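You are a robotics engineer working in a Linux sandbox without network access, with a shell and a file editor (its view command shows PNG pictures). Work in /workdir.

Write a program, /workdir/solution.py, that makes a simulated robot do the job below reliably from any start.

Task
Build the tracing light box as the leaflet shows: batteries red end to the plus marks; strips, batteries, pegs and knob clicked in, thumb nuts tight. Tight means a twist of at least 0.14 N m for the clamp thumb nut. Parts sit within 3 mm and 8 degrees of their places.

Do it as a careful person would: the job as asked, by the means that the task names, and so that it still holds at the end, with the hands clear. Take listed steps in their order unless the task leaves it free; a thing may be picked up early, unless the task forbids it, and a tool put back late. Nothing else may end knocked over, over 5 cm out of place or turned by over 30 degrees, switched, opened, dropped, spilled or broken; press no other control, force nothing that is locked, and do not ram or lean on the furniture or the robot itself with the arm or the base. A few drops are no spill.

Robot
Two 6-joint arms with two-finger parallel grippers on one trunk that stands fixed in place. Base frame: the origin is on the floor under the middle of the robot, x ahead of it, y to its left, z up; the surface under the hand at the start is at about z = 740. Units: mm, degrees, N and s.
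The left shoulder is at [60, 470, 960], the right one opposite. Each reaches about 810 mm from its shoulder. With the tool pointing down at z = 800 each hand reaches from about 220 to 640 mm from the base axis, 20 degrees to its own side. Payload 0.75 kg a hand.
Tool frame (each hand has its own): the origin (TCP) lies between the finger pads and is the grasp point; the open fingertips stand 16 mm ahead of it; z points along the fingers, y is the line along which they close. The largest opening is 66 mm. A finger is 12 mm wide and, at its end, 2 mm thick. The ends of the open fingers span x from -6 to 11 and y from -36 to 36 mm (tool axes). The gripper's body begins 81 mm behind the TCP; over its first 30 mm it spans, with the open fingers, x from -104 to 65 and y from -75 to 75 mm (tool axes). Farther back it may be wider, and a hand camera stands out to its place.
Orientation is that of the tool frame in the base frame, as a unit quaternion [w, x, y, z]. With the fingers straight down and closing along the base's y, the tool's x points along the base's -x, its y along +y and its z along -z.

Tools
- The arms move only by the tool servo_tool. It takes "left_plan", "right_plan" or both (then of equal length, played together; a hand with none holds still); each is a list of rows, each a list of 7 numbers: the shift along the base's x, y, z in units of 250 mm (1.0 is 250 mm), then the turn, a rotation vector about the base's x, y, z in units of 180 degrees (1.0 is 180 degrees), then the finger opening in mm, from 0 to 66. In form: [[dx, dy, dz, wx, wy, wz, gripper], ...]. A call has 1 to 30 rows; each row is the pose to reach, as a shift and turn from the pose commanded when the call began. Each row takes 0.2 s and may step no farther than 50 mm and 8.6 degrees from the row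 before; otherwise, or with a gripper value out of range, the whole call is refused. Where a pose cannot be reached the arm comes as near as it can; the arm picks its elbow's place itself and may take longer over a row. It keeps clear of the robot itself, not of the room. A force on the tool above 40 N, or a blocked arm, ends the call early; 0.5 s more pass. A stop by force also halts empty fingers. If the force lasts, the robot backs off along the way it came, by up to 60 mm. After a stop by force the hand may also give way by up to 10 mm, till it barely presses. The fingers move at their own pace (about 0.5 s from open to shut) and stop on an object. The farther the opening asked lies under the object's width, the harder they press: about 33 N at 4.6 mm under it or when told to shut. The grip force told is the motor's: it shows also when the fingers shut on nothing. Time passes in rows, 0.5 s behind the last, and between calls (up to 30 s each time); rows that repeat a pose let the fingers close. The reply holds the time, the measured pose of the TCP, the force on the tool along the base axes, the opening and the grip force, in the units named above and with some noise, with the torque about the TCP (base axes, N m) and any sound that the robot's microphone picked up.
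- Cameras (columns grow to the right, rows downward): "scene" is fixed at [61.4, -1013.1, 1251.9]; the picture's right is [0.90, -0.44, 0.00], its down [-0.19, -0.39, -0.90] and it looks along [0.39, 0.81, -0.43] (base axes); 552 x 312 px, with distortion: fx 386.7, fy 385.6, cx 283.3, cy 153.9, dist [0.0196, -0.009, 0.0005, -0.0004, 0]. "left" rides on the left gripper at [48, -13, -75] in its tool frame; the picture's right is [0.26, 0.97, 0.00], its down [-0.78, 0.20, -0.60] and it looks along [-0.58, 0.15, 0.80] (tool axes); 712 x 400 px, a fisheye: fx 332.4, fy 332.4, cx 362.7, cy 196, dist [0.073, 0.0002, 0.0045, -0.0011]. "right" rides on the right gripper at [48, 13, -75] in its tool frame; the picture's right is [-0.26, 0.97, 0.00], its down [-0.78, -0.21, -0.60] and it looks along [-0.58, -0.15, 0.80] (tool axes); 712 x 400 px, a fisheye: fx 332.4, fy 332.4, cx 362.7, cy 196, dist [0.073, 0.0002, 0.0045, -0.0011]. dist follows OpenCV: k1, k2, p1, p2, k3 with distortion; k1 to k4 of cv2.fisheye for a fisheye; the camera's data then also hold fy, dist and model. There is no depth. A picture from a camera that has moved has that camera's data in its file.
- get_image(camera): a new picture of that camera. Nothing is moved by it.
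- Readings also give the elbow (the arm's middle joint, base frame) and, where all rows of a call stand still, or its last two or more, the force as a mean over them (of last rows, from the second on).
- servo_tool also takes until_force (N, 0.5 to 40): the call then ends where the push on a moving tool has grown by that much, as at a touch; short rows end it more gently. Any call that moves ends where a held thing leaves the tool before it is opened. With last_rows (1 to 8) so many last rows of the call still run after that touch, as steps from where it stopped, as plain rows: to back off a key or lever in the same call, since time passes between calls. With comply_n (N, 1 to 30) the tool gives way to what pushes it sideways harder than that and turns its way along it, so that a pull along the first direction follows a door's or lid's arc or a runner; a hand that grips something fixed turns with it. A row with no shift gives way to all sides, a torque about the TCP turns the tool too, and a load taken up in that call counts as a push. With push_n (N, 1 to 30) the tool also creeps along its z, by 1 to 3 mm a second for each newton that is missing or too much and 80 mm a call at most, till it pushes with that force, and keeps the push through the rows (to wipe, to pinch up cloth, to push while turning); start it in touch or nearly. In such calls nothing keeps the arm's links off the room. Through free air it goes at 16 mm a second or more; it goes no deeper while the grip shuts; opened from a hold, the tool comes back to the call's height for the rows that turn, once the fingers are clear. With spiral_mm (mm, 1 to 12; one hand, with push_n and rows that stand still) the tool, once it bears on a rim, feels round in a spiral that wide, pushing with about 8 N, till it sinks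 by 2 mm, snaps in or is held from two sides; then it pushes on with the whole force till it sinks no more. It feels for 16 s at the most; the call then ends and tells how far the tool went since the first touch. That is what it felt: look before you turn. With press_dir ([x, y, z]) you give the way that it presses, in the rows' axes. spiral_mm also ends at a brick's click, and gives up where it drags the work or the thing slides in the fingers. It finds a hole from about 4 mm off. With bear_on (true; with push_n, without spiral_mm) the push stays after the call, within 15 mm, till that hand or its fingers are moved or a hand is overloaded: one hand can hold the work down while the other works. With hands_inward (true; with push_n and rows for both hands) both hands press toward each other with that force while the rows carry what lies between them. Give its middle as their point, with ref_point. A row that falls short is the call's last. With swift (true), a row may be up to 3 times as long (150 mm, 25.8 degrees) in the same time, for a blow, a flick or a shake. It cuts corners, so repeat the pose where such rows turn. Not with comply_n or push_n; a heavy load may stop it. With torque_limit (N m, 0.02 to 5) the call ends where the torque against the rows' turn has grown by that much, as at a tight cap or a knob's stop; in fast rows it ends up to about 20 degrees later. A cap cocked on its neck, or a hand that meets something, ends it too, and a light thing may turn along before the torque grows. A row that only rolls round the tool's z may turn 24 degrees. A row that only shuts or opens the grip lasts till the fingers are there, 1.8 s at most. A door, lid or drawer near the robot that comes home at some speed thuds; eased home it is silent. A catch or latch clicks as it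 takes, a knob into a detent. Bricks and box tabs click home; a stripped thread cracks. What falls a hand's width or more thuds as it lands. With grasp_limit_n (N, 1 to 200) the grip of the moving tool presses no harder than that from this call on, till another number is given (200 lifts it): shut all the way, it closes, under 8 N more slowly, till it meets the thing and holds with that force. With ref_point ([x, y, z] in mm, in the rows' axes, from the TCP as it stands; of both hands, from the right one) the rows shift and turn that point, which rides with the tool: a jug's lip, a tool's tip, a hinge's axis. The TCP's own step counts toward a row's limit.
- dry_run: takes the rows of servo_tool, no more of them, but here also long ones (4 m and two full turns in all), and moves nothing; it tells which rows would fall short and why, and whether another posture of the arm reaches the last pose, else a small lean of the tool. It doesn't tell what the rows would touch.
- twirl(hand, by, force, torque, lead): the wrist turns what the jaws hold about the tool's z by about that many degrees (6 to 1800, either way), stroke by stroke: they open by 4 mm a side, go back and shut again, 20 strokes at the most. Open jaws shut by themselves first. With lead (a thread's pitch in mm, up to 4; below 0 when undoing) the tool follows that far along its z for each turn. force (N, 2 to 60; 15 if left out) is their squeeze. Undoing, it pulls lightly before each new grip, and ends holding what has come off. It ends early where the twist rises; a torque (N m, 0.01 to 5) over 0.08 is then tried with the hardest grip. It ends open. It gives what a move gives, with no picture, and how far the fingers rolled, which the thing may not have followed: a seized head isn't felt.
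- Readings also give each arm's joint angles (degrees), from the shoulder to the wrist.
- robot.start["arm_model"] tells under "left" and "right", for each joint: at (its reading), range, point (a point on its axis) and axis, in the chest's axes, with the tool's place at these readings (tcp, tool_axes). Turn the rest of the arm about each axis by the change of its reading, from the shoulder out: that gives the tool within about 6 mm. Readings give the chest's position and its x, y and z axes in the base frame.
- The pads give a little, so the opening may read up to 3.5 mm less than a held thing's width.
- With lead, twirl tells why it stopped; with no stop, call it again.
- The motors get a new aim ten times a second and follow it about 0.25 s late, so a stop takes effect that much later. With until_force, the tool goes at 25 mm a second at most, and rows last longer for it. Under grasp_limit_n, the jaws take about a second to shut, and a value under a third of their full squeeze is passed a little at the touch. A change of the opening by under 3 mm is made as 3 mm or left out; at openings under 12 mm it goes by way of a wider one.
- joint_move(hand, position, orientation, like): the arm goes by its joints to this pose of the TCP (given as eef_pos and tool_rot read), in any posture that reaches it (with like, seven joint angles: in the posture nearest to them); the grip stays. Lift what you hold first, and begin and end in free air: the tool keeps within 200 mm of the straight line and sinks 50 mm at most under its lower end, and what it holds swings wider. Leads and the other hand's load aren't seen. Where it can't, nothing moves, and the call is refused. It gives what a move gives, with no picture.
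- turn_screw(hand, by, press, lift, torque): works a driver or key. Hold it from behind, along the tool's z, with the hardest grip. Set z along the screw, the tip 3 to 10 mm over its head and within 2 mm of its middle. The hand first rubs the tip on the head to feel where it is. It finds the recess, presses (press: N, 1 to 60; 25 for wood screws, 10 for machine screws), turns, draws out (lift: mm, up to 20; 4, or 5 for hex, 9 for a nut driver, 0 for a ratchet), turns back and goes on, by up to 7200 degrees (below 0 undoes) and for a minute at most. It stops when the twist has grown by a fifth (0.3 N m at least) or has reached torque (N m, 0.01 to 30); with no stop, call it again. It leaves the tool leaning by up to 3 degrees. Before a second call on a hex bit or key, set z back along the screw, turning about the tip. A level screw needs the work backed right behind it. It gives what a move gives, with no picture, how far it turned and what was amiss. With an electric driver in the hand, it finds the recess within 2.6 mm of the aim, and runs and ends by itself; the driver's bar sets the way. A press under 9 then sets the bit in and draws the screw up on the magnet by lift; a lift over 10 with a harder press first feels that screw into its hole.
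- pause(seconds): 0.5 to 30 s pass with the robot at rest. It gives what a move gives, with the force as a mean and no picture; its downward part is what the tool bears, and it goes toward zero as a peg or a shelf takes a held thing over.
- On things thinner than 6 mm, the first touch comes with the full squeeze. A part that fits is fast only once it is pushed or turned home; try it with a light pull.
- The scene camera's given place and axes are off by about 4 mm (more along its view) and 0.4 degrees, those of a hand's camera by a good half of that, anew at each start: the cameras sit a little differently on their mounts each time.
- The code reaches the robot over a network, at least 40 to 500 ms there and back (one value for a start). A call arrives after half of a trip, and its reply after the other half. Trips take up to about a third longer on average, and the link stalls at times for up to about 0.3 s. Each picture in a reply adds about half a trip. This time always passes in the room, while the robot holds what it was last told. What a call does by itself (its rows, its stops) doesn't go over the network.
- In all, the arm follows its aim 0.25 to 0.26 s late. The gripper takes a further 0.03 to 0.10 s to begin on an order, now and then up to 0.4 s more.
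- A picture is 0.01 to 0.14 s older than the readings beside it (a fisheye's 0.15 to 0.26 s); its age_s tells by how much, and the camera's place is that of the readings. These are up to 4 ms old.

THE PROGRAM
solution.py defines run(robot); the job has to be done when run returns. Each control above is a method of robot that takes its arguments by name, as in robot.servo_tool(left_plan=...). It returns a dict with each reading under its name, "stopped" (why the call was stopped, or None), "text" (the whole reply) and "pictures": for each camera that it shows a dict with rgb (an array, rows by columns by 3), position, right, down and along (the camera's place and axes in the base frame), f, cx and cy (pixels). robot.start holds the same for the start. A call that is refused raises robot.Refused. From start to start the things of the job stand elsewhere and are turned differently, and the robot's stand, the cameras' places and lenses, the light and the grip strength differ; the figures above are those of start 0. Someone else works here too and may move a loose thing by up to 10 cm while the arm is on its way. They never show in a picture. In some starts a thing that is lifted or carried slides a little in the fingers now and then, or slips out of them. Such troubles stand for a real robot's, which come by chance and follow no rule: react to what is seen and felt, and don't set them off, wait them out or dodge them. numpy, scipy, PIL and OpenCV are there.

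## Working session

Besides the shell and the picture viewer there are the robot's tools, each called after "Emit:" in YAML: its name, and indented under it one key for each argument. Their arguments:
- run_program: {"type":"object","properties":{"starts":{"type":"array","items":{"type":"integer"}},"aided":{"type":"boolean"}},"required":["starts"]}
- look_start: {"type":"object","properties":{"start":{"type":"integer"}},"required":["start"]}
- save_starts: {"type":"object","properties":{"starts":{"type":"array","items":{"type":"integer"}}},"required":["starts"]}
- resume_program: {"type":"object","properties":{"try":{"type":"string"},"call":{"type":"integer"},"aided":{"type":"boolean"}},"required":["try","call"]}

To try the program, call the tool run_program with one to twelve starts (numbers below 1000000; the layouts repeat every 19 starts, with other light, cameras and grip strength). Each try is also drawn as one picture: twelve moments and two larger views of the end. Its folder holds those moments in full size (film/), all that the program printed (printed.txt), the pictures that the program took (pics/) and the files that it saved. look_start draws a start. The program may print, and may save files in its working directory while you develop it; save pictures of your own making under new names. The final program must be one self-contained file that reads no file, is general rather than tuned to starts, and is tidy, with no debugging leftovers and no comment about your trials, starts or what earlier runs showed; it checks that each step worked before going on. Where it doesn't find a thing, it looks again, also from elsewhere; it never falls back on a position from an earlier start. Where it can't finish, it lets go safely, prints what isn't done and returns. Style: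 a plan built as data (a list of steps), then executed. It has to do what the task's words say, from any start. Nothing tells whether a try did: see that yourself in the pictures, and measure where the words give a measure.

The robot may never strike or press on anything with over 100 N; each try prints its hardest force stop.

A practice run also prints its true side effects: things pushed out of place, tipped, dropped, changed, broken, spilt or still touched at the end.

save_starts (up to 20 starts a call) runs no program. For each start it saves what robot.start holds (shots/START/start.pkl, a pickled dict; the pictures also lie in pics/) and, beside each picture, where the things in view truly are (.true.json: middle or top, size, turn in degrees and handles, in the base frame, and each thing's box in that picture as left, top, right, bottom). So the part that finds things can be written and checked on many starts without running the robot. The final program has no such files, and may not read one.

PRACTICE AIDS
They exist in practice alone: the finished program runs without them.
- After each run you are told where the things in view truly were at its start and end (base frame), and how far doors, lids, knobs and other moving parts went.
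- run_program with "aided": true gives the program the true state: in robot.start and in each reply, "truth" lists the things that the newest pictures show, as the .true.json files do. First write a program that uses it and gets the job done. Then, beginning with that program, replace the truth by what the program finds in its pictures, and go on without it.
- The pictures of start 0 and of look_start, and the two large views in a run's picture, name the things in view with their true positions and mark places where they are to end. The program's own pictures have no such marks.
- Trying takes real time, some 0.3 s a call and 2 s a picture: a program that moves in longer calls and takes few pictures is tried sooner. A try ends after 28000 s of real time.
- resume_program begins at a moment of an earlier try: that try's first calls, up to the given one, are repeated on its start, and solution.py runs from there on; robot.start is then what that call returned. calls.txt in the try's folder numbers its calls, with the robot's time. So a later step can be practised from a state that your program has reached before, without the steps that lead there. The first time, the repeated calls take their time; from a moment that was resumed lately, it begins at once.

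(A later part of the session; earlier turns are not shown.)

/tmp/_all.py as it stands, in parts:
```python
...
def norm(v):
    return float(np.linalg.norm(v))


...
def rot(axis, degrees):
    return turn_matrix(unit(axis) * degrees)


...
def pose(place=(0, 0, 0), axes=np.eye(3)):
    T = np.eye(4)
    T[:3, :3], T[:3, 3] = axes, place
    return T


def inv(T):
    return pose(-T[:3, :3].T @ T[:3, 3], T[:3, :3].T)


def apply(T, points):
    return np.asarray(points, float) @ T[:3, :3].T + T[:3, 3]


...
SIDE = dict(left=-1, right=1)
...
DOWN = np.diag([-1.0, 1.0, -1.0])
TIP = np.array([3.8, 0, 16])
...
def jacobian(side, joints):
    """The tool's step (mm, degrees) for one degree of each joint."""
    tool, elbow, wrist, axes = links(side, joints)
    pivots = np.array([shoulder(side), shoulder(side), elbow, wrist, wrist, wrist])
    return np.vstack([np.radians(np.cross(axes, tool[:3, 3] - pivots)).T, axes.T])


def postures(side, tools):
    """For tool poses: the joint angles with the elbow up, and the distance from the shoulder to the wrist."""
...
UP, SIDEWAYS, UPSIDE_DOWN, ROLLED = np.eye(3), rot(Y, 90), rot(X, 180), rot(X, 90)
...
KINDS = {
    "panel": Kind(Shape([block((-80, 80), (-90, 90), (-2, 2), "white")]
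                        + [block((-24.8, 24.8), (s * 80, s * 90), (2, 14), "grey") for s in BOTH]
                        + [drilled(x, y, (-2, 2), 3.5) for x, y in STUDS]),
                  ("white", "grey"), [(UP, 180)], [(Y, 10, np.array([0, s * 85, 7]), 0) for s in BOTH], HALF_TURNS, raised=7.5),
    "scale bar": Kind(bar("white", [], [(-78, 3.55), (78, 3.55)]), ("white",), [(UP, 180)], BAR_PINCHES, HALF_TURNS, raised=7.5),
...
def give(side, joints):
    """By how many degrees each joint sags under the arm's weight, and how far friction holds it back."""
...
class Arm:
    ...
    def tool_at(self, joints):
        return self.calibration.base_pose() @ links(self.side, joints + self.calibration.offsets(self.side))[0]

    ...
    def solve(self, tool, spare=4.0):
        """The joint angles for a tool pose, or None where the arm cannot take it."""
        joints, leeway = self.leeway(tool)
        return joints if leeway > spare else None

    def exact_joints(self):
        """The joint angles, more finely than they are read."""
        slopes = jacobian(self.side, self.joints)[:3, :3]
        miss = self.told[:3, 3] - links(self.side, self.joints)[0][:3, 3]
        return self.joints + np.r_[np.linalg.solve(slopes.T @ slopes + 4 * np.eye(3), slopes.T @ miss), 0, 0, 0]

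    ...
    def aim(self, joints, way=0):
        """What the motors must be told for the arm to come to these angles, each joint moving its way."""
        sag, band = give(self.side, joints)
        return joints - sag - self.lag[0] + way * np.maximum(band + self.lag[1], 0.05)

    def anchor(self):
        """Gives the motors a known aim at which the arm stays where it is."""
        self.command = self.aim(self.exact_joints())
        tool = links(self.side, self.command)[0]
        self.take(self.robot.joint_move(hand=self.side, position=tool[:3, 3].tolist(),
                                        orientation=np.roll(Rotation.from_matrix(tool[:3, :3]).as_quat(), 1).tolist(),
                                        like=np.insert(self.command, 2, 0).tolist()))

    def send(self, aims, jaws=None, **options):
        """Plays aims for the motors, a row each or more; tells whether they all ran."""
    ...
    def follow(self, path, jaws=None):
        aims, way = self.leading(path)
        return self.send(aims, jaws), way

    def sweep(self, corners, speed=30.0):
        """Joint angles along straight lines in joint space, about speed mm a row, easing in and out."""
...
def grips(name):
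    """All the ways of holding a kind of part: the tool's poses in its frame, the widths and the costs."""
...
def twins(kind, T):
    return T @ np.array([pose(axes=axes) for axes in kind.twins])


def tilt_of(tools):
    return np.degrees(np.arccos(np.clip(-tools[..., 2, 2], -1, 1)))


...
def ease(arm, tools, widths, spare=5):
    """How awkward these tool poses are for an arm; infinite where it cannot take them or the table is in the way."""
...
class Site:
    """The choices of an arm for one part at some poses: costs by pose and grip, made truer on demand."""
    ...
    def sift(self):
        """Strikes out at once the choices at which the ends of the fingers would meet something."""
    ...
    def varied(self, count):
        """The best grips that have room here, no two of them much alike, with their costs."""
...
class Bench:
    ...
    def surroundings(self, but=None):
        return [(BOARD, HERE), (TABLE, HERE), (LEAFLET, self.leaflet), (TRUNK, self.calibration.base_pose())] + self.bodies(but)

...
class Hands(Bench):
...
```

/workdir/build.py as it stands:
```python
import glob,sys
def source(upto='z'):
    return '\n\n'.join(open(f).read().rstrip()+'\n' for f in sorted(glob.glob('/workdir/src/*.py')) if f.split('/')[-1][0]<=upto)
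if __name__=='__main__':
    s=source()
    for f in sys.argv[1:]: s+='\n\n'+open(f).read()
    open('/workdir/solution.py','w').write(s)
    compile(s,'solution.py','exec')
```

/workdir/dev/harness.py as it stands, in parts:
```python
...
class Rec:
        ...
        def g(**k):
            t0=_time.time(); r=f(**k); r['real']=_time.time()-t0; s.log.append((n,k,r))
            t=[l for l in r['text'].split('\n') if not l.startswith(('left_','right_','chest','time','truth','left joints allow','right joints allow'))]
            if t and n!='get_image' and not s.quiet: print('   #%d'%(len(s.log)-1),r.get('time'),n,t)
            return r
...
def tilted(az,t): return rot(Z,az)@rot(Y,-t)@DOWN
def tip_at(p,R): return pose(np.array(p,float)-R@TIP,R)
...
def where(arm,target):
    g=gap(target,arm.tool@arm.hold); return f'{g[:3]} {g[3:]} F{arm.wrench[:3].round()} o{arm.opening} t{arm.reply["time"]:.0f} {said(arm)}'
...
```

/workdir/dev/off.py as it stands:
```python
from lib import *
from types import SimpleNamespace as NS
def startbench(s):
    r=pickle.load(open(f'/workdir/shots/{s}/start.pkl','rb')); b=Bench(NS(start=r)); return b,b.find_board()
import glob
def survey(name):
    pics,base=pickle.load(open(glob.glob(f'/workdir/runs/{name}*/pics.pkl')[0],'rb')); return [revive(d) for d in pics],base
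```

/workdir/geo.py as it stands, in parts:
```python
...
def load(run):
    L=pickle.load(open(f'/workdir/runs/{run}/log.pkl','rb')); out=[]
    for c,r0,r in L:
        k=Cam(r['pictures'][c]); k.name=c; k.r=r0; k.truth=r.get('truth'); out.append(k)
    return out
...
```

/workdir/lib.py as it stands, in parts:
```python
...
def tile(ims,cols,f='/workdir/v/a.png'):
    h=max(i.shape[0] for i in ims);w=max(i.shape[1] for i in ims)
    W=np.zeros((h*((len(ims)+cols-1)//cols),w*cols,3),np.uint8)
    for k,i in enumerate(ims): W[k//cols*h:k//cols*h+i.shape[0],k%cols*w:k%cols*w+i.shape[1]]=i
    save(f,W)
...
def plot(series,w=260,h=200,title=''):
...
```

View /workdir/v/a.png

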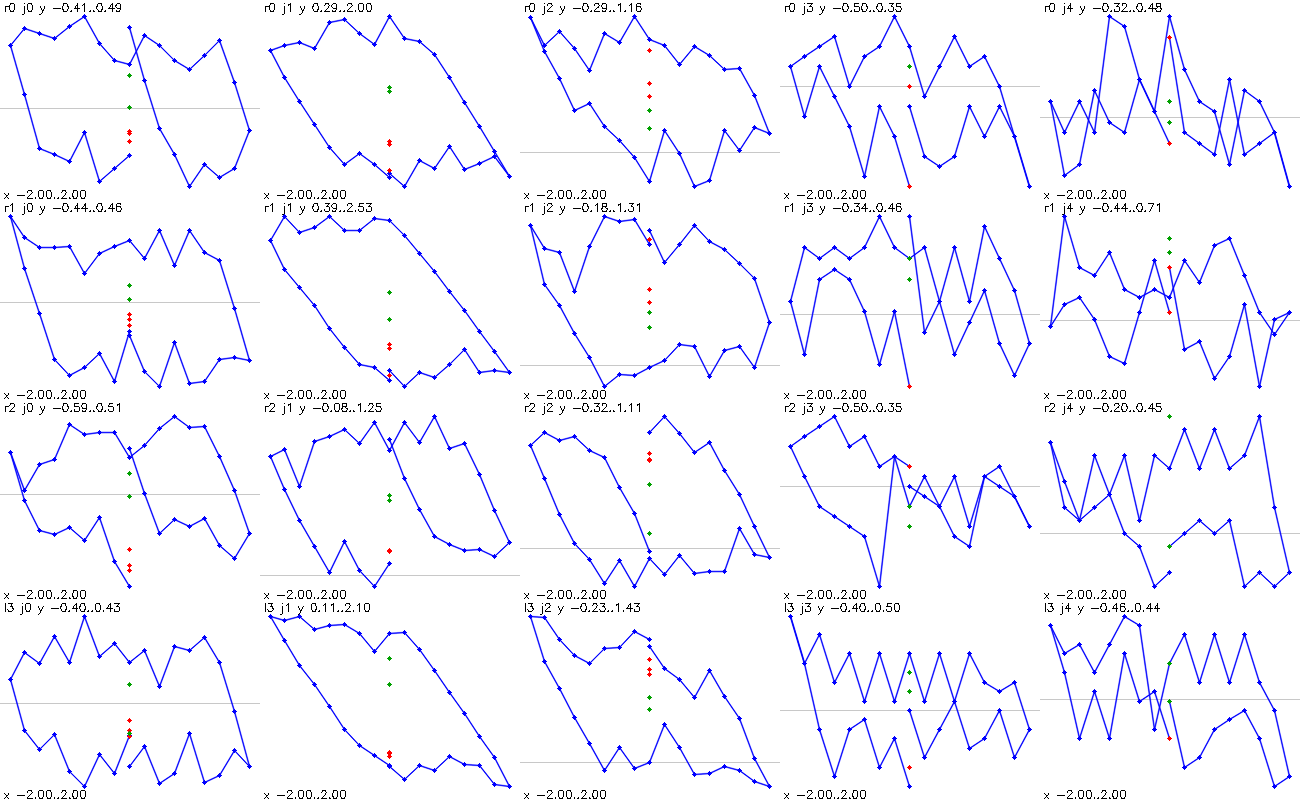

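```bash
cd /workdir && cat > /tmp/a.py <<'E'
from lib import *
np.set_printoptions(precision=3)
log=pickle.load(open('/workdir/runs/007_start0/log.pkl','rb'))
def read(r,h): return pose(r[h+'_eef_pos'],Rotation.from_quat(np.roll(r[h+'_tool_rot'],-1)).as_matrix())
for h,tag,q,r in log[30:38]:
    print(tag,r[h+'_eef_pos'],r[h+'_tool_rot'],r[h+'_joint angles'],postures(h,read(r,h))[0], r['left_joint angles'], r['left_eef_pos'],r['left_tool_rot'])
d=np.array([postures(h,read(r,h))[0]-np.delete(r[h+'_joint angles'],2) for h,t,q,r in log]); print(d.mean(0),d.std(0))
segs=[];ims=[]
for e in log:
    if e[1]=='jm': segs.append([])
    segs[-1].append(e)
for i,s in enumerate(segs):
    h=s[0][0]; q0=s[0][2]; A=np.array([e[2]-q0 for e in s]); Q=np.array([postures(h,read(e[3],h))[0]-q0 for e in s]); tags=[e[1] for e in s]
    for j in range(5):
        ser=[]
        for t,c in((('jm','step'),(0,0,255)),(('pause',),(255,0,0)),(('dither',),(0,160,0))):
            k=[k for k,u in enumerate(tags) if u in t]; ser.append((A[k,j],Q[k,j]-A[k,j],c,len(k)>5))
        ims.append(plot(ser,title=f'{h[0]}{i} j{j}'))
tile(ims,5)
E
./py /tmp/a.py 2>&1 | tail -12
```

```text
step [448.7, -260.7, 873.3] [-0.007, -0.175, 0.985, -0.007] [28.5, 24.3, 0.0, 92.6, -0.6, 64.1, 8.7] [28.53  24.266 92.684 -0.563 64.066  8.632] [26.6, -15.2, 0.0, 118.8, 0.1, 77.4, 26.4] [298.3, 350.0, 994.7] [-0.009, 0.002, 1.0, 0.004]
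step [447.4, -258.3, 872.6] [-0.008, -0.174, 0.985, -0.007] [28.9, 24.4, 0.0, 92.6, -0.5, 64.2, 9.1] [28.864 24.393 92.623 -0.514 64.111  9.058] [26.6, -15.2, 0.0, 118.8, 0.1, 77.4, 26.4] [298.3, 350.3, 994.7] [-0.009, 0.002, 1.0, 0.004]
step [446.8, -255.8, 872.6] [-0.009, -0.174, 0.985, -0.007] [29.2, 24.5, 0.0, 92.4, -0.5, 64.3, 9.4] [29.166 24.573 92.324 -0.465 64.341  9.336] [26.6, -15.2, 0.0, 118.8, 0.1, 77.4, 26.4] [298.3, 350.3, 994.7] [-0.009, 0.002, 1.0, 0.004]
pause [446.9, -255.1, 872.5] [-0.008, -0.174, 0.985, -0.007] [29.3, 24.6, 0.0, 92.3, -0.5, 64.3, 9.4] [29.255 24.59  92.316 -0.505 64.225  9.443] [26.6, -15.2, 0.0, 118.8, 0.1, 77.4, 26.4] [298.3, 350.4, 994.7] [-0.008, 0.002, 1.0, 0.004]
pause [445.5, -253.7, 871.8] [-0.013, -0.172, 0.985, -0.005] [29.3, 24.9, 0.0, 92.0, 0.0, 64.8, 9.4] [29.317 24.837 92.06  -0.05  64.698  9.529] [26.6, -15.2, 0.0, 118.8, 0.1, 77.4, 26.3] [298.2, 350.4, 994.8] [-0.008, 0.002, 1.0, 0.004]
pause [446.0, -253.3, 872.1] [-0.013, -0.172, 0.985, -0.004] [29.3, 24.9, 0.0, 91.9, 0.0, 64.8, 9.4] [29.282 24.895 91.897  0.068 64.765  9.442] [26.6, -15.2, 0.0, 118.9, 0.1, 77.4, 26.3] [298.2, 350.5, 994.8] [-0.008, 0.002, 1.0, 0.004]
dither [446.3, -250.2, 869.4] [-0.013, -0.176, 0.984, -0.004] [29.6, 25.4, 0.0, 91.6, 0.1, 64.5, 9.3] [29.61  25.43  91.578  0.071 64.55   9.297] [26.6, -15.2, 0.0, 118.9, 0.1, 77.4, 26.3] [298.2, 350.5, 994.8] [-0.008, 0.002, 1.0, 0.004]
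dither [446.4, -251.6, 868.4] [-0.013, -0.174, 0.985, -0.004] [29.4, 25.5, 0.0, 91.8, 0.1, 64.4, 9.4] [29.447 25.414 91.82   0.07  64.323  9.38 ] [26.6, -15.3, 0.0, 118.9, 0.1, 77.4, 26.3] [298.2, 350.5, 994.9] [-0.008, 0.002, 1.0, 0.004]
[ 0.004 -0.018  0.02  -0.021 -0.039  0.066] [0.039 0.049 0.074 0.065 0.077 0.082]
```

```bash
cd /workdir && cat dev/t_plan.py dev/tt3.py; cat > /tmp/a.py <<'E'
from off import *
S=pickle.load(open('/workdir/runs/012_start0/sent.pkl','rb'))
ps,base=survey('012')
for j in range(6):
    A=[];b=[]
    for s in S:
        if not s['ok']: continue
        J=jacobian(s['side'],s['q']); w=s['w']; tau=np.r_[np.degrees(w[:3]),w[3:]*1000]@J
        sag,band=give(s['side'],s['q'])
        A.append([s['aim'][j]-s['q'][j]+sag[j],1]); b.append(-tau[j])
    A=np.array(A);b=np.array(b); x=np.linalg.lstsq(A,b,rcond=None)[0]; print(j,x,(A@x-b).std(),b.std(),A[:,0].std())
for s in S:
    if s['n']==3: 
        J=jacobian(s['side'],s['q']); w=s['w']; tau=np.r_[np.degrees(w[:3]),w[3:]*1000]@J
        print(s['t'],s['aim']-s['q']+give(s['side'],s['q'])[0],(-tau).round(),w)
E
./py /tmp/a.py 2>&1 | tail -22
```

```text
from off import *
TG={'panel':pose((0,0,31.6)),'scale bar':pose((-70,0,37.6)),'peg bar':pose((70,0,37.6)),'battery':pose((34,-135,20.4),ROLLED),'strip':pose((0,0,16.6)),'nut':pose((70,78,50)),'flat peg':pose((70,40,47.6)),'round peg':pose((70,0,47.6)),'knob':pose((-59,-135,25))}
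tl=lambda m:[round(angle((T@m.grip)[:3,2],-Z)) for T in(m.start,m.end)]
for s in (2,3):
    b,_=startbench(s); th,base,Lf=pickle.load(open(f'/tmp/things{s}.pkl','rb')); b.calibration.base=base; b.calibration.state[36:]=0; b.leaflet=Lf
    b.things=[Thing(n,T,1) for n,T in th]; A=list(b.arms.values())
    for t in b.things:
        if t.name in('battery','panel','scale bar','peg bar') or t.name=='nut' and t.pose[2,2]>.9: continue
        out=f'{s} {t.name} {t.pose[:2,3].round()} t{angle(t.pose[:3,2],Z):.0f}'; others=b.surroundings(t)
        if t.name[-3:]=='peg': others+=[(KINDS[n].shape,TG[n]) for n in('panel','scale bar','peg bar')]
        for k in range(4):
            t0=time.time(); m=direct_move(A,t,TG[t.name],others)
            if m: out+=f' | direct {m.arm.side} {m.cost:.1f} {tl(m)}'; break
            d=detour(A,t,TG[t.name],others)
            if not d: out+=' STUCK'; break
            m,t.pose=d; out+=f' | via {m.arm.side} {m.cost:.1f} {tl(m)} lean{askew(t.kind,m.end):.0f} {t.pose[:2,3]} t{angle(t.pose[:3,2],Z):.0f} {time.time()-t0:.1f}s'
        print(out); t.pose=None
import json,sys
SH={0:(0,0),1:(0,50),2:(50,50),3:(0,150),4:(50,100),5:(0,0),6:(0,150),7:(0,150),8:(50,100),9:(0,200),10:(0,50),11:(50,150),12:(0,150),13:(0,100),14:(50,100),15:(0,150),16:(50,100),17:(0,150),18:(0,50)}
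def truth(s):
    seen={}; bx,by=505+SH[s%19][0],-60+SH[s%19][1]
    for c in ['scene','right','left']:
        for t in json.load(open(f'/workdir/shots/{s}/pics/000_{c}.true.json'))['things']:
            c=t['centre']; seen[(t['name'],c[0]-bx,c[1]-by,c[2]-749)]=t
    return seen
if __name__=='__main__':
  for s in range(19):
    seen=truth(s); print(s,SH[s],end=''); last=None
    for k in sorted(seen):
        t=seen[k]
        if k[0].endswith('bar'): continue
        if k[0]!=last: print('|',k[0].split()[-1][:3],end=''); last=k[0]
        if t['tilt'] or k[1]>95 or 'panel' in k[0]: print(f"({k[1]:.0f},{k[2]:.0f},{k[3]:.0f};{t['yaw']:.0f}"+(f" T{t['tilt']:.0f}" if t['tilt'] else '')+')',end='')
        else: print('.',end='')
    print()
0 [741.08 -49.07] 387.89809865889646 397.96316429914054 0.1200099261101002
1 [3849.9  -408.54] 1464.6234566091646 3489.072538726424 0.8225610220134996
2 [3355.14 -353.34] 1840.8910721095447 2928.167308563047 0.6786974045738656
3 [925.73 -27.12] 183.3177721311132 398.32217783607564 0.3820038606809858
4 [2609.07  218.24] 1128.3632963179025 1418.5064706913504 0.3294754192647792
5 [139.56 -11.52] 58.184425686695015 61.69659101746082 0.1470336939116807
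78.9 [-0.01  1.47  1.29  0.28  0.22  0.  ] [-162. 7925. 6414.  271. 2304.  -50.] [ 7.6   6.4  10.6   0.17  0.   -0.02]
80.2 [-0.01  2.87  1.85  0.61  1.01  0.  ] [ 147. 9864. 5723.  464. 1067.    1.] [ 1.6   0.8  16.1   0.29 -0.24  0.06]
81.5 [0.05 4.14 2.78 0.65 1.29 0.01] [ -230. 17108. 12171.   840.  3348.    32.] [11.2   9.3  25.6  -0.06  0.07  0.02]
83.0 [-0.05 -0.12  0.19  0.   -0.2   0.  ] [  599. -3479. -3300.    45. -1218.    14.] [-5.   -5.4  -4.4   0.16 -0.31  0.05]
118.0 [0.02 1.63 1.55 0.98 0.41 0.1 ] [-418. 6898. 4243.  814.  863.   31.] [ 1.7   3.   10.3  -0.12  0.08 -0.03]
119.3 [0.04 3.04 2.83 1.86 0.73 0.1 ] [  600. 12998.  6982.  1820.   663.   -20.] [ 0.7  -0.6  20.7   0.   -0.18 -0.02]
120.6 [ 0.05  4.49  3.93  2.63  1.15 -0.01] [ -643. 19886. 14244.  2896.  4499.    16.] [12.5  15.9  26.2  -0.19 -0.17 -0.08]
122.1 [ 0.02 -0.1   0.03 -0.    0.1   0.1 ] [-1174.  -310.  1273.  -140.  1537.   -17.] [ 3.6   6.8  -2.9   0.11 -0.06  0.04]
```

```bash
cd /workdir && cat > /tmp/a.py <<'E'
from off import *
S=[s for s in pickle.load(open('/workdir/runs/012_start0/sent.pkl','rb')) if s['ok']]
# regress each wrench component on the per-joint deflections mapped through J^-T
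A=[];b=[]
for s in S:
    J=jacobian(s['side'],s['q']); Jr=np.vstack([np.degrees(J[:3]),J[3:]]); M=np.linalg.inv(Jr.T)
    d=s['aim']-s['q']+give(s['side'],s['q'])[0]
    A.append(-M*d); b.append(s['w']*np.r_[1,1,1,1000,1000,1000])
A=np.array(A);b=np.array(b)
for rows,name in((slice(0,3),'force'),(slice(3,6),'torque')):
    a=A[:,rows].reshape(-1,6);y=b[:,rows].ravel(); x=np.linalg.lstsq(a,y,rcond=None)[0]; print(name,x.round(),(a@x-y).std(),y.std())
for side in SIDE:
  for j in range(6):
    a=[];y=[]
    for s in S:
        if s['side']!=side: continue
        J=jacobian(s['side'],s['q']); w=s['w']; a.append([s['aim'][j]-s['q'][j]+give(side,s['q'])[0][j],1]); y.append(-(np.r_[np.degrees(w[:3]),w[3:]*1000]@J)[j])
    if side=='right': 
        a=np.array(a); globals().setdefault('ims',[]).append(plot([(a[:,0],y,(0,0,255),False)],400,300,f'j{j}'))
tile(ims,3)
E
./py /tmp/a.py 2>&1 | tail -22
```

```text
force [  655.  2226.  1168.   225. -3937.   318.] 3.053324320433179 5.252445987218666
torque [184.  73.  29.  50. -55. -32.] 80.15594263505818 83.0074509282883
```

View /workdir/v/a.png

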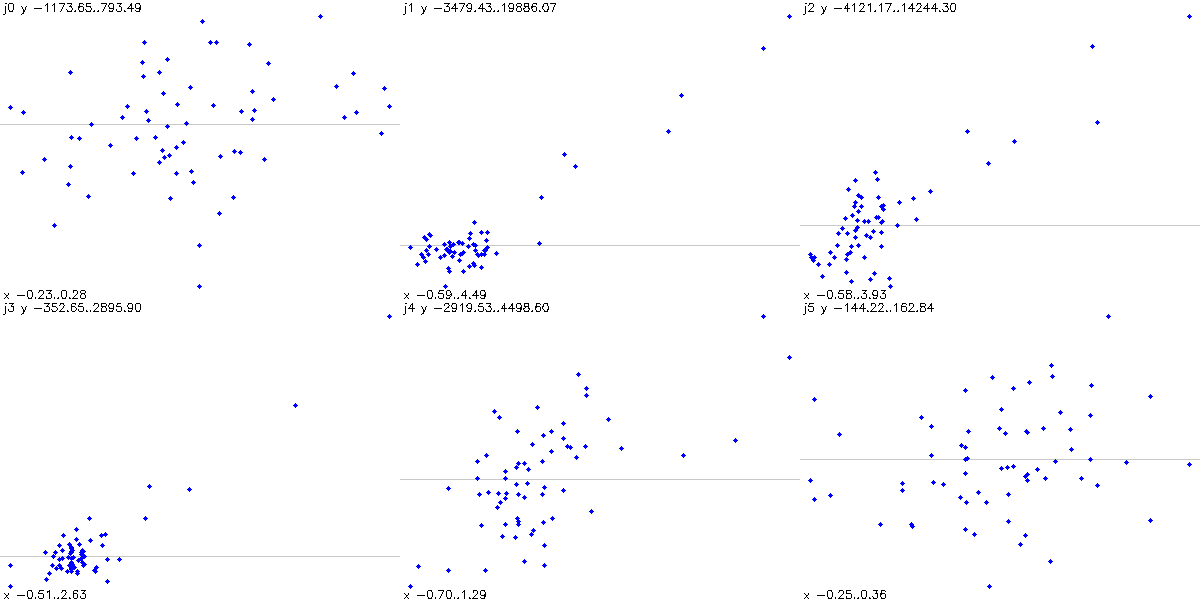

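```bash
cd /workdir && sed -i 's/^STIFFNESS = .*/STIFFNESS = np.array([2200.0, 3700.0, 2400.0, 900.0, 900.0, 700.0])   # N mm for a degree/' src/g_arm.py && cat > /tmp/a.py <<'E'
from off import *
b,_=startbench(0); b.calibration.state[:]=0
TG=[('battery',pose((64,-135,20.4),ROLLED)),('strip',pose((0,0,16.6))),('strip',pose((0,-29,16.6))),('panel',pose((0,0,31.6))),('peg bar',pose((70,0,37.6))),('flat peg',pose((70,40,47.6))),('flat peg',pose((70,-40,47.6))),('round peg',pose((70,0,47.6)))]
def stroke(arm,p):
    best=(0,0)
    for t in range(0,56,5):
        az=np.arange(-180,181,4); T=np.array([pose(p-(R:=rot(Z,a)@rot(Y,-t)@DOWN)@(TIP-4*Z),R) for a in az]); ok=np.isfinite(ease(arm,T,28,5))
        run=max((len(list(g)) for k,g in itertools.groupby(ok) if k),default=0)*4
        best=max(best,(run,-t))
    return best
for bx in (505,515,525,535,545,555):
  for by in (-60,-10,40,90,140):
    if bx>505 and by in(-60,140): continue
    b.calibration.base=pose((-bx,-by,-749)); out=f'{bx} {by:4d} '
    for n,T in TG:
        r=[]
        for a in b.arms.values():
            s=Site(a,n,twins(KINDS[n],T),b.surroundings()+([(KINDS['peg bar'].shape,TG[4][1])] if n[-3:]=='peg' else [])).sift(); g,c=s.varied(1)
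            r.append('%s%.1f/%.0f'%(a.side[0],c[0],tilt_of(s.poses[s.cost[:,g[0]].argmin()]@s.grips[g[0]])) if len(g) else '-')
        out+=f'| {n[:3]} '+' '.join(r)
    print(out,'| nuts',[max(stroke(a,np.array([70,y,48.])) for a in b.arms.values()) for y in(-78,78)])
E
./py /tmp/a.py 2>&1 | tail -22
```

```text
505  -60 | bat - r0.4/11| str - r1.6/20| str - r1.2/15| pan l2.7/25 r0.8/5| peg - r2.6/25| fla - r5.3/40| fla - r2.2/25| rou l6.1/50 r2.1/30 | nuts [(148, -25), (84, -45)]
505  -10 | bat - r0.9/18| str l4.7/35 r3.4/25| str - r2.1/25| pan l1.7/15 r1.4/5| peg l5.2/45 r4.2/35| fla l4.6/40 -| fla - r3.6/35| rou l3.5/40 r3.0/35 | nuts [(124, -40), (112, -40)]
505   40 | bat - r1.6/22| str l2.0/25 -| str l3.3/25 r4.7/35| pan l0.9/5 r2.2/20| peg l3.1/30 -| fla l2.6/30 -| fla - -| rou l2.4/35 r5.1/45 | nuts [(100, -45), (136, -30)]
505   90 | bat - r2.8/32| str l1.2/10 -| str l1.6/20 -| pan l0.8/0 r4.3/35| peg l2.0/20 -| fla l1.6/15 -| fla l3.6/35 -| rou l1.6/20 - | nuts [(80, -45), (176, -10)]
505  140 | bat l4.2/32 r4.9/38| str l0.7/0 -| str l0.9/10 -| pan l0.8/0 -| peg l1.4/15 -| fla l1.0/15 -| fla l2.2/25 -| rou l1.0/20 - | nuts [(108, -40), (324, 0)]
515  -10 | bat - r1.1/18| str l5.1/40 r3.9/30| str - r2.3/25| pan l1.8/20 r1.6/15| peg - r5.2/45| fla l5.2/40 -| fla - r4.0/40| rou l3.9/40 r3.3/40 | nuts [(116, -40), (104, -40)]
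515   40 | bat - r1.9/27| str l2.3/25 -| str l3.8/30 r5.2/40| pan l1.0/5 r2.4/25| peg l3.8/35 -| fla l2.9/35 -| fla - -| rou l2.6/35 r5.6/50 | nuts [(92, -45), (128, -30)]
515   90 | bat - r3.1/32| str l1.3/20 -| str l1.8/25 -| pan l0.8/0 r4.7/35| peg l2.4/25 -| fla l1.9/25 -| fla l4.0/40 -| rou l1.9/25 - | nuts [(72, -45), (160, -25)]
525  -10 | bat - r1.4/22| str l5.7/35 r4.3/35| str - r2.7/25| pan l1.9/20 r1.7/20| peg - -| fla l6.1/45 -| fla - r4.4/40| rou l4.4/40 r3.6/40 | nuts [(108, -40), (100, -45)]
525   40 | bat - r2.4/27| str l2.6/25 -| str l4.2/35 r5.7/35| pan l1.2/5 r2.6/25| peg l4.7/40 -| fla l3.2/35 -| fla - -| rou l2.8/35 r6.1/50 | nuts [(84, -45), (124, -40)]
525   90 | bat - r3.6/32| str l1.4/20 -| str l1.9/25 -| pan l0.8/5 r5.1/40| peg l3.0/30 -| fla l2.1/25 -| fla l4.4/40 -| rou l2.1/30 - | nuts [(68, -50), (144, -25)]
535  -10 | bat - r1.7/22| str l6.1/40 r4.7/40| str - r3.1/25| pan l2.1/20 r1.8/20| peg - -| fla l7.0/50 -| fla - r5.0/40| rou l5.2/45 r4.0/40 | nuts [(104, -45), (92, -45)]
535   40 | bat - r2.7/28| str l3.1/25 -| str l4.7/40 r6.2/40| pan l1.5/15 r2.9/25| peg - -| fla l3.6/35 -| fla - -| rou l3.2/35 r6.7/55 | nuts [(72, -45), (116, -40)]
535   90 | bat - r4.1/32| str l1.6/20 -| str l2.2/25 -| pan l0.9/5 r5.6/40| peg l3.7/30 -| fla l2.3/30 -| fla l5.0/40 -| rou l2.3/30 - | nuts [(60, -50), (136, -30)]
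545  -10 | bat - r2.0/21| str l6.8/45 r5.2/40| str - r3.6/30| pan l2.3/25 r1.9/20| peg - -| fla - -| fla - r6.0/45| rou l5.7/50 r4.6/40 | nuts [(96, -45), (84, -45)]
545   40 | bat - r3.0/28| str l3.6/30 -| str l5.1/40 r7.3/45| pan l1.6/15 r3.3/25| peg - -| fla l4.0/40 -| fla - -| rou l3.5/40 - | nuts [(72, -50), (108, -40)]
545   90 | bat - r4.8/33| str l1.7/25 -| str l2.5/25 -| pan l0.9/5 r6.7/45| peg l4.8/35 -| fla l2.5/30 -| fla l6.0/45 -| rou l2.4/35 - | nuts [(52, -50), (132, -35)]
555  -10 | bat - r2.4/25| str - r5.7/40| str - r4.0/35| pan l2.6/25 r2.2/20| peg - -| fla - -| fla - r6.7/50| rou l6.2/50 r5.3/45 | nuts [(88, -45), (76, -45)]
555   40 | bat - r3.5/32| str l3.9/35 -| str l5.7/40 -| pan l1.7/20 r3.8/35| peg - -| fla l4.4/40 -| fla - -| rou l3.8/40 - | nuts [(64, -50), (100, -40)]
555   90 | bat - r5.3/38| str l1.9/25 -| str l2.9/25 -| pan l1.1/5 r7.8/50| peg - -| fla l2.8/35 -| fla l6.7/50 -| rou l2.6/35 - | nuts [(44, -50), (124, -35)]
```

```bash
cd /workdir && cat > dev/e6.py <<'E'
def run(robot):
    robot=Rec(robot); b=Hands(robot); L,R=b.arms['left'],b.arms['right']; robot.quiet=True
    b.calibration.base=np.eye(4); rng=np.random.default_rng(1)
    for a in(L,R): a.anchor()
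    L.follow(L.sweep([L.solve(pose((330,430,990),DOWN))])); a=R; out=[]
    def err(T): return apply(T,TIP)-apply(a.tool,TIP)
    for k,(p,az,t) in enumerate([((560,-100,860),35,30),((440,-140,860),40,5),((500,-200,860),0,15),((570,-60,860),40,40)]):
      for mode in ('all','two','pulse'):
        T=tip_at(np.array(p)+rng.uniform(-15,15,3),tilted(az,t)); q=a.solve(T,0)
        if q is None: print('no'); continue
        s=np.array([1,1,-1,1,1,1.]); run=np.array([.7,1.5,.7,.9,.9,.9]); bias=np.zeros(6); es=[]
        a.follow(a.sweep([q-s*run]))
        move=np.ones(6,bool); amp=np.full(6,.15)
        for shot in range(6):
            here=a.exact_joints()
            if mode=='pulse' and shot:
                d=q-here; c=np.where(move,a.aim(here),a.command); push=np.where(move,a.aim(q,np.sign(d))+np.sign(d)*amp,c)
                a.send([push,c,c]); mv=(a.exact_joints()-here)*np.sign(d); amp=np.where(move,amp+.7*(np.abs(d)-mv)+.04*(mv<.02),amp)
            else:
                back=a.aim(q-s*run,-s); go=a.aim(q+bias,s); rest=a.aim(q+bias,0.2*s)
                rows=[back,back,back,(back+go)/2,go,go,go,rest]
                a.send([np.where(move,r,a.command) for r in rows])
                bias+=np.where(move,q-a.exact_joints(),0)*.8
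            e=err(T); J=np.column_stack([apply(a.tool_at(a.exact_joints()+.01*u),TIP)-apply(a.tool_at(a.exact_joints()),TIP) for u in np.eye(6)[:3]])/.01
            d=np.linalg.solve(J,e); lat=d*np.linalg.norm(J-np.outer(J[:,1]/J[2,1],J[2]),axis=0); es.append(f'({lat[0]:4.1f},{lat[2]:4.1f})')
            if mode!='all':
                new=a.exact_joints()+np.r_[d,0,0,0]; q=new; move=np.r_[abs(lat[0])>.25,False,abs(lat[2])>.25,False,False,False]
                if not move.any(): break
        print(k,mode,*es)
E
python build.py dev/harness.py dev/e6.py
```

```text
(no output)
```

Emit:
run_program:
  starts: [0]

```text
start 0: the program ran to its end; ended at 170 s after 83 calls; force stops 0; side effects: none; picture: runs/013_start0/film.png
truly, at the start (base frame, mm): diffuser panel middle [536.0, 243.0, 762.0], turned -112.0 degrees; peg bar middle [385.0, 165.0, 761.0], turned -90.0 degrees; scale bar middle [325.0, 165.0, 761.0], turned -90.0 degrees; battery middle [655.0, -322.0, 747.0], turned -88.0 degrees; battery middle [606.0, -543.0, 747.0], turned -150.0 degrees; battery middle [448.0, -410.0, 756.0], turned 8.0 degrees; battery middle [369.0, -367.0, 756.0], turned 151.0 degrees; led strip middle [530.0, -285.0, 755.0], turned -90.0 degrees; led strip middle [337.0, -272.0, 755.0], turned -70.0 degrees; led strip middle [511.0, -399.0, 755.0], turned 155.0 degrees; led strip middle [598.0, -438.0, 755.0], turned -135.0 degrees; led strip middle [376.0, -533.0, 746.0], turned 178.0 degrees; clamp thumb nut middle [286.0, 34.0, 755.0], turned 92.0 degrees; clamp thumb nut middle [545.0, 77.0, 755.0], turned -93.0 degrees; clamp thumb nut middle [399.0, 16.0, 755.0], turned -85.0 degrees; clamp thumb nut middle [398.0, -118.0, 755.0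], turned 130.0 degrees
truly, at the end (base frame, mm): diffuser panel middle [536.0, 243.0, 762.0], turned -112.0 degrees; peg bar middle [385.0, 165.0, 761.0], turned -90.0 degrees; scale bar middle [325.0, 165.0, 761.0], turned -90.0 degrees; battery middle [655.0, -322.0, 747.0], turned -88.0 degrees; battery middle [606.0, -543.0, 747.0], turned -150.0 degrees; battery middle [448.0, -410.0, 756.0], turned 8.0 degrees; battery middle [369.0, -367.0, 756.0], turned 151.0 degrees; led strip middle [530.0, -285.0, 755.0], turned -90.0 degrees; led strip middle [337.0, -272.0, 755.0], turned -70.0 degrees; led strip middle [511.0, -399.0, 755.0], turned 155.0 degrees; led strip middle [598.0, -438.0, 755.0], turned -135.0 degrees; led strip middle [376.0, -533.0, 746.0], turned 178.0 degrees; clamp thumb nut middle [286.0, 34.0, 755.0], turned 92.0 degrees; clamp thumb nut middle [545.0, 77.0, 755.0], turned -93.0 degrees; clamp thumb nut middle [399.0, 16.0, 755.0], turned -85.0 degrees; clamp thumb nut middle [398.0, -118.0, 755.0], turned 130.0 degrees
0 all ( 0.8,-0.7) (-1.0, 0.4) (-1.0, 1.9) ( 2.4,-0.6) (-0.4,-1.3) (-1.0,-0.1)
0 two (-1.8, 0.7) ( 0.0,-0.2)
0 pulse (-1.9,-1.5) (-1.9,-0.3) (-0.3, 0.3) ( 1.5, 0.0) ( 0.9, 0.7) (-0.5,-0.1)
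1 all ( 0.5, 1.0) (-0.5,-2.5) ( 0.2,-0.2) (-1.4,-0.5) ( 0.2,-0.3) (-0.1, 1.3)
1 two (-0.4, 0.2) ( 0.8,-0.3) (-0.4,-0.4) ( 0.1,-0.4) ( 0.6, 1.5) ( 0.0,-0.8)
1 pulse (-0.1,-1.1) ( 0.2, 0.3) (-0.1, 1.1) ( 0.2,-0.4) ( 0.1, 0.6) ( 0.1, 0.6)
2 all (-0.8,-0.6) ( 0.4,-0.4) ( 2.0,-0.2) (-2.4,-0.8) ( 0.2,-0.5) ( 0.1, 2.0)
2 two (-1.7,-0.6) ( 2.0, 0.2) (-0.7,-0.2) (-1.6, 1.5) ( 2.3,-0.2) (-0.5, 0.1)
2 pulse (-0.2,-0.9) (-0.3, 0.1) ( 0.7,-0.5) ( 0.4, 1.4) (-0.6,-0.6) ( 0.1, 0.7)
3 all ( 0.7, 0.8) ( 0.5, 0.2) (-1.9,-0.2) (-0.9,-1.0) ( 0.7,-0.1) (-0.5,-0.6)
3 two (-0.5,-0.1) (-0.0,-0.9) (-0.8, 1.7) (-0.4,-0.3) ( 1.4, 0.5) (-2.0,-1.7)
3 pulse (-1.9, 1.3) (-1.7, 1.2) (-1.1, 1.0) ( 0.4, 0.0) (-0.3, 0.3) ( 0.8, 1.5)
```

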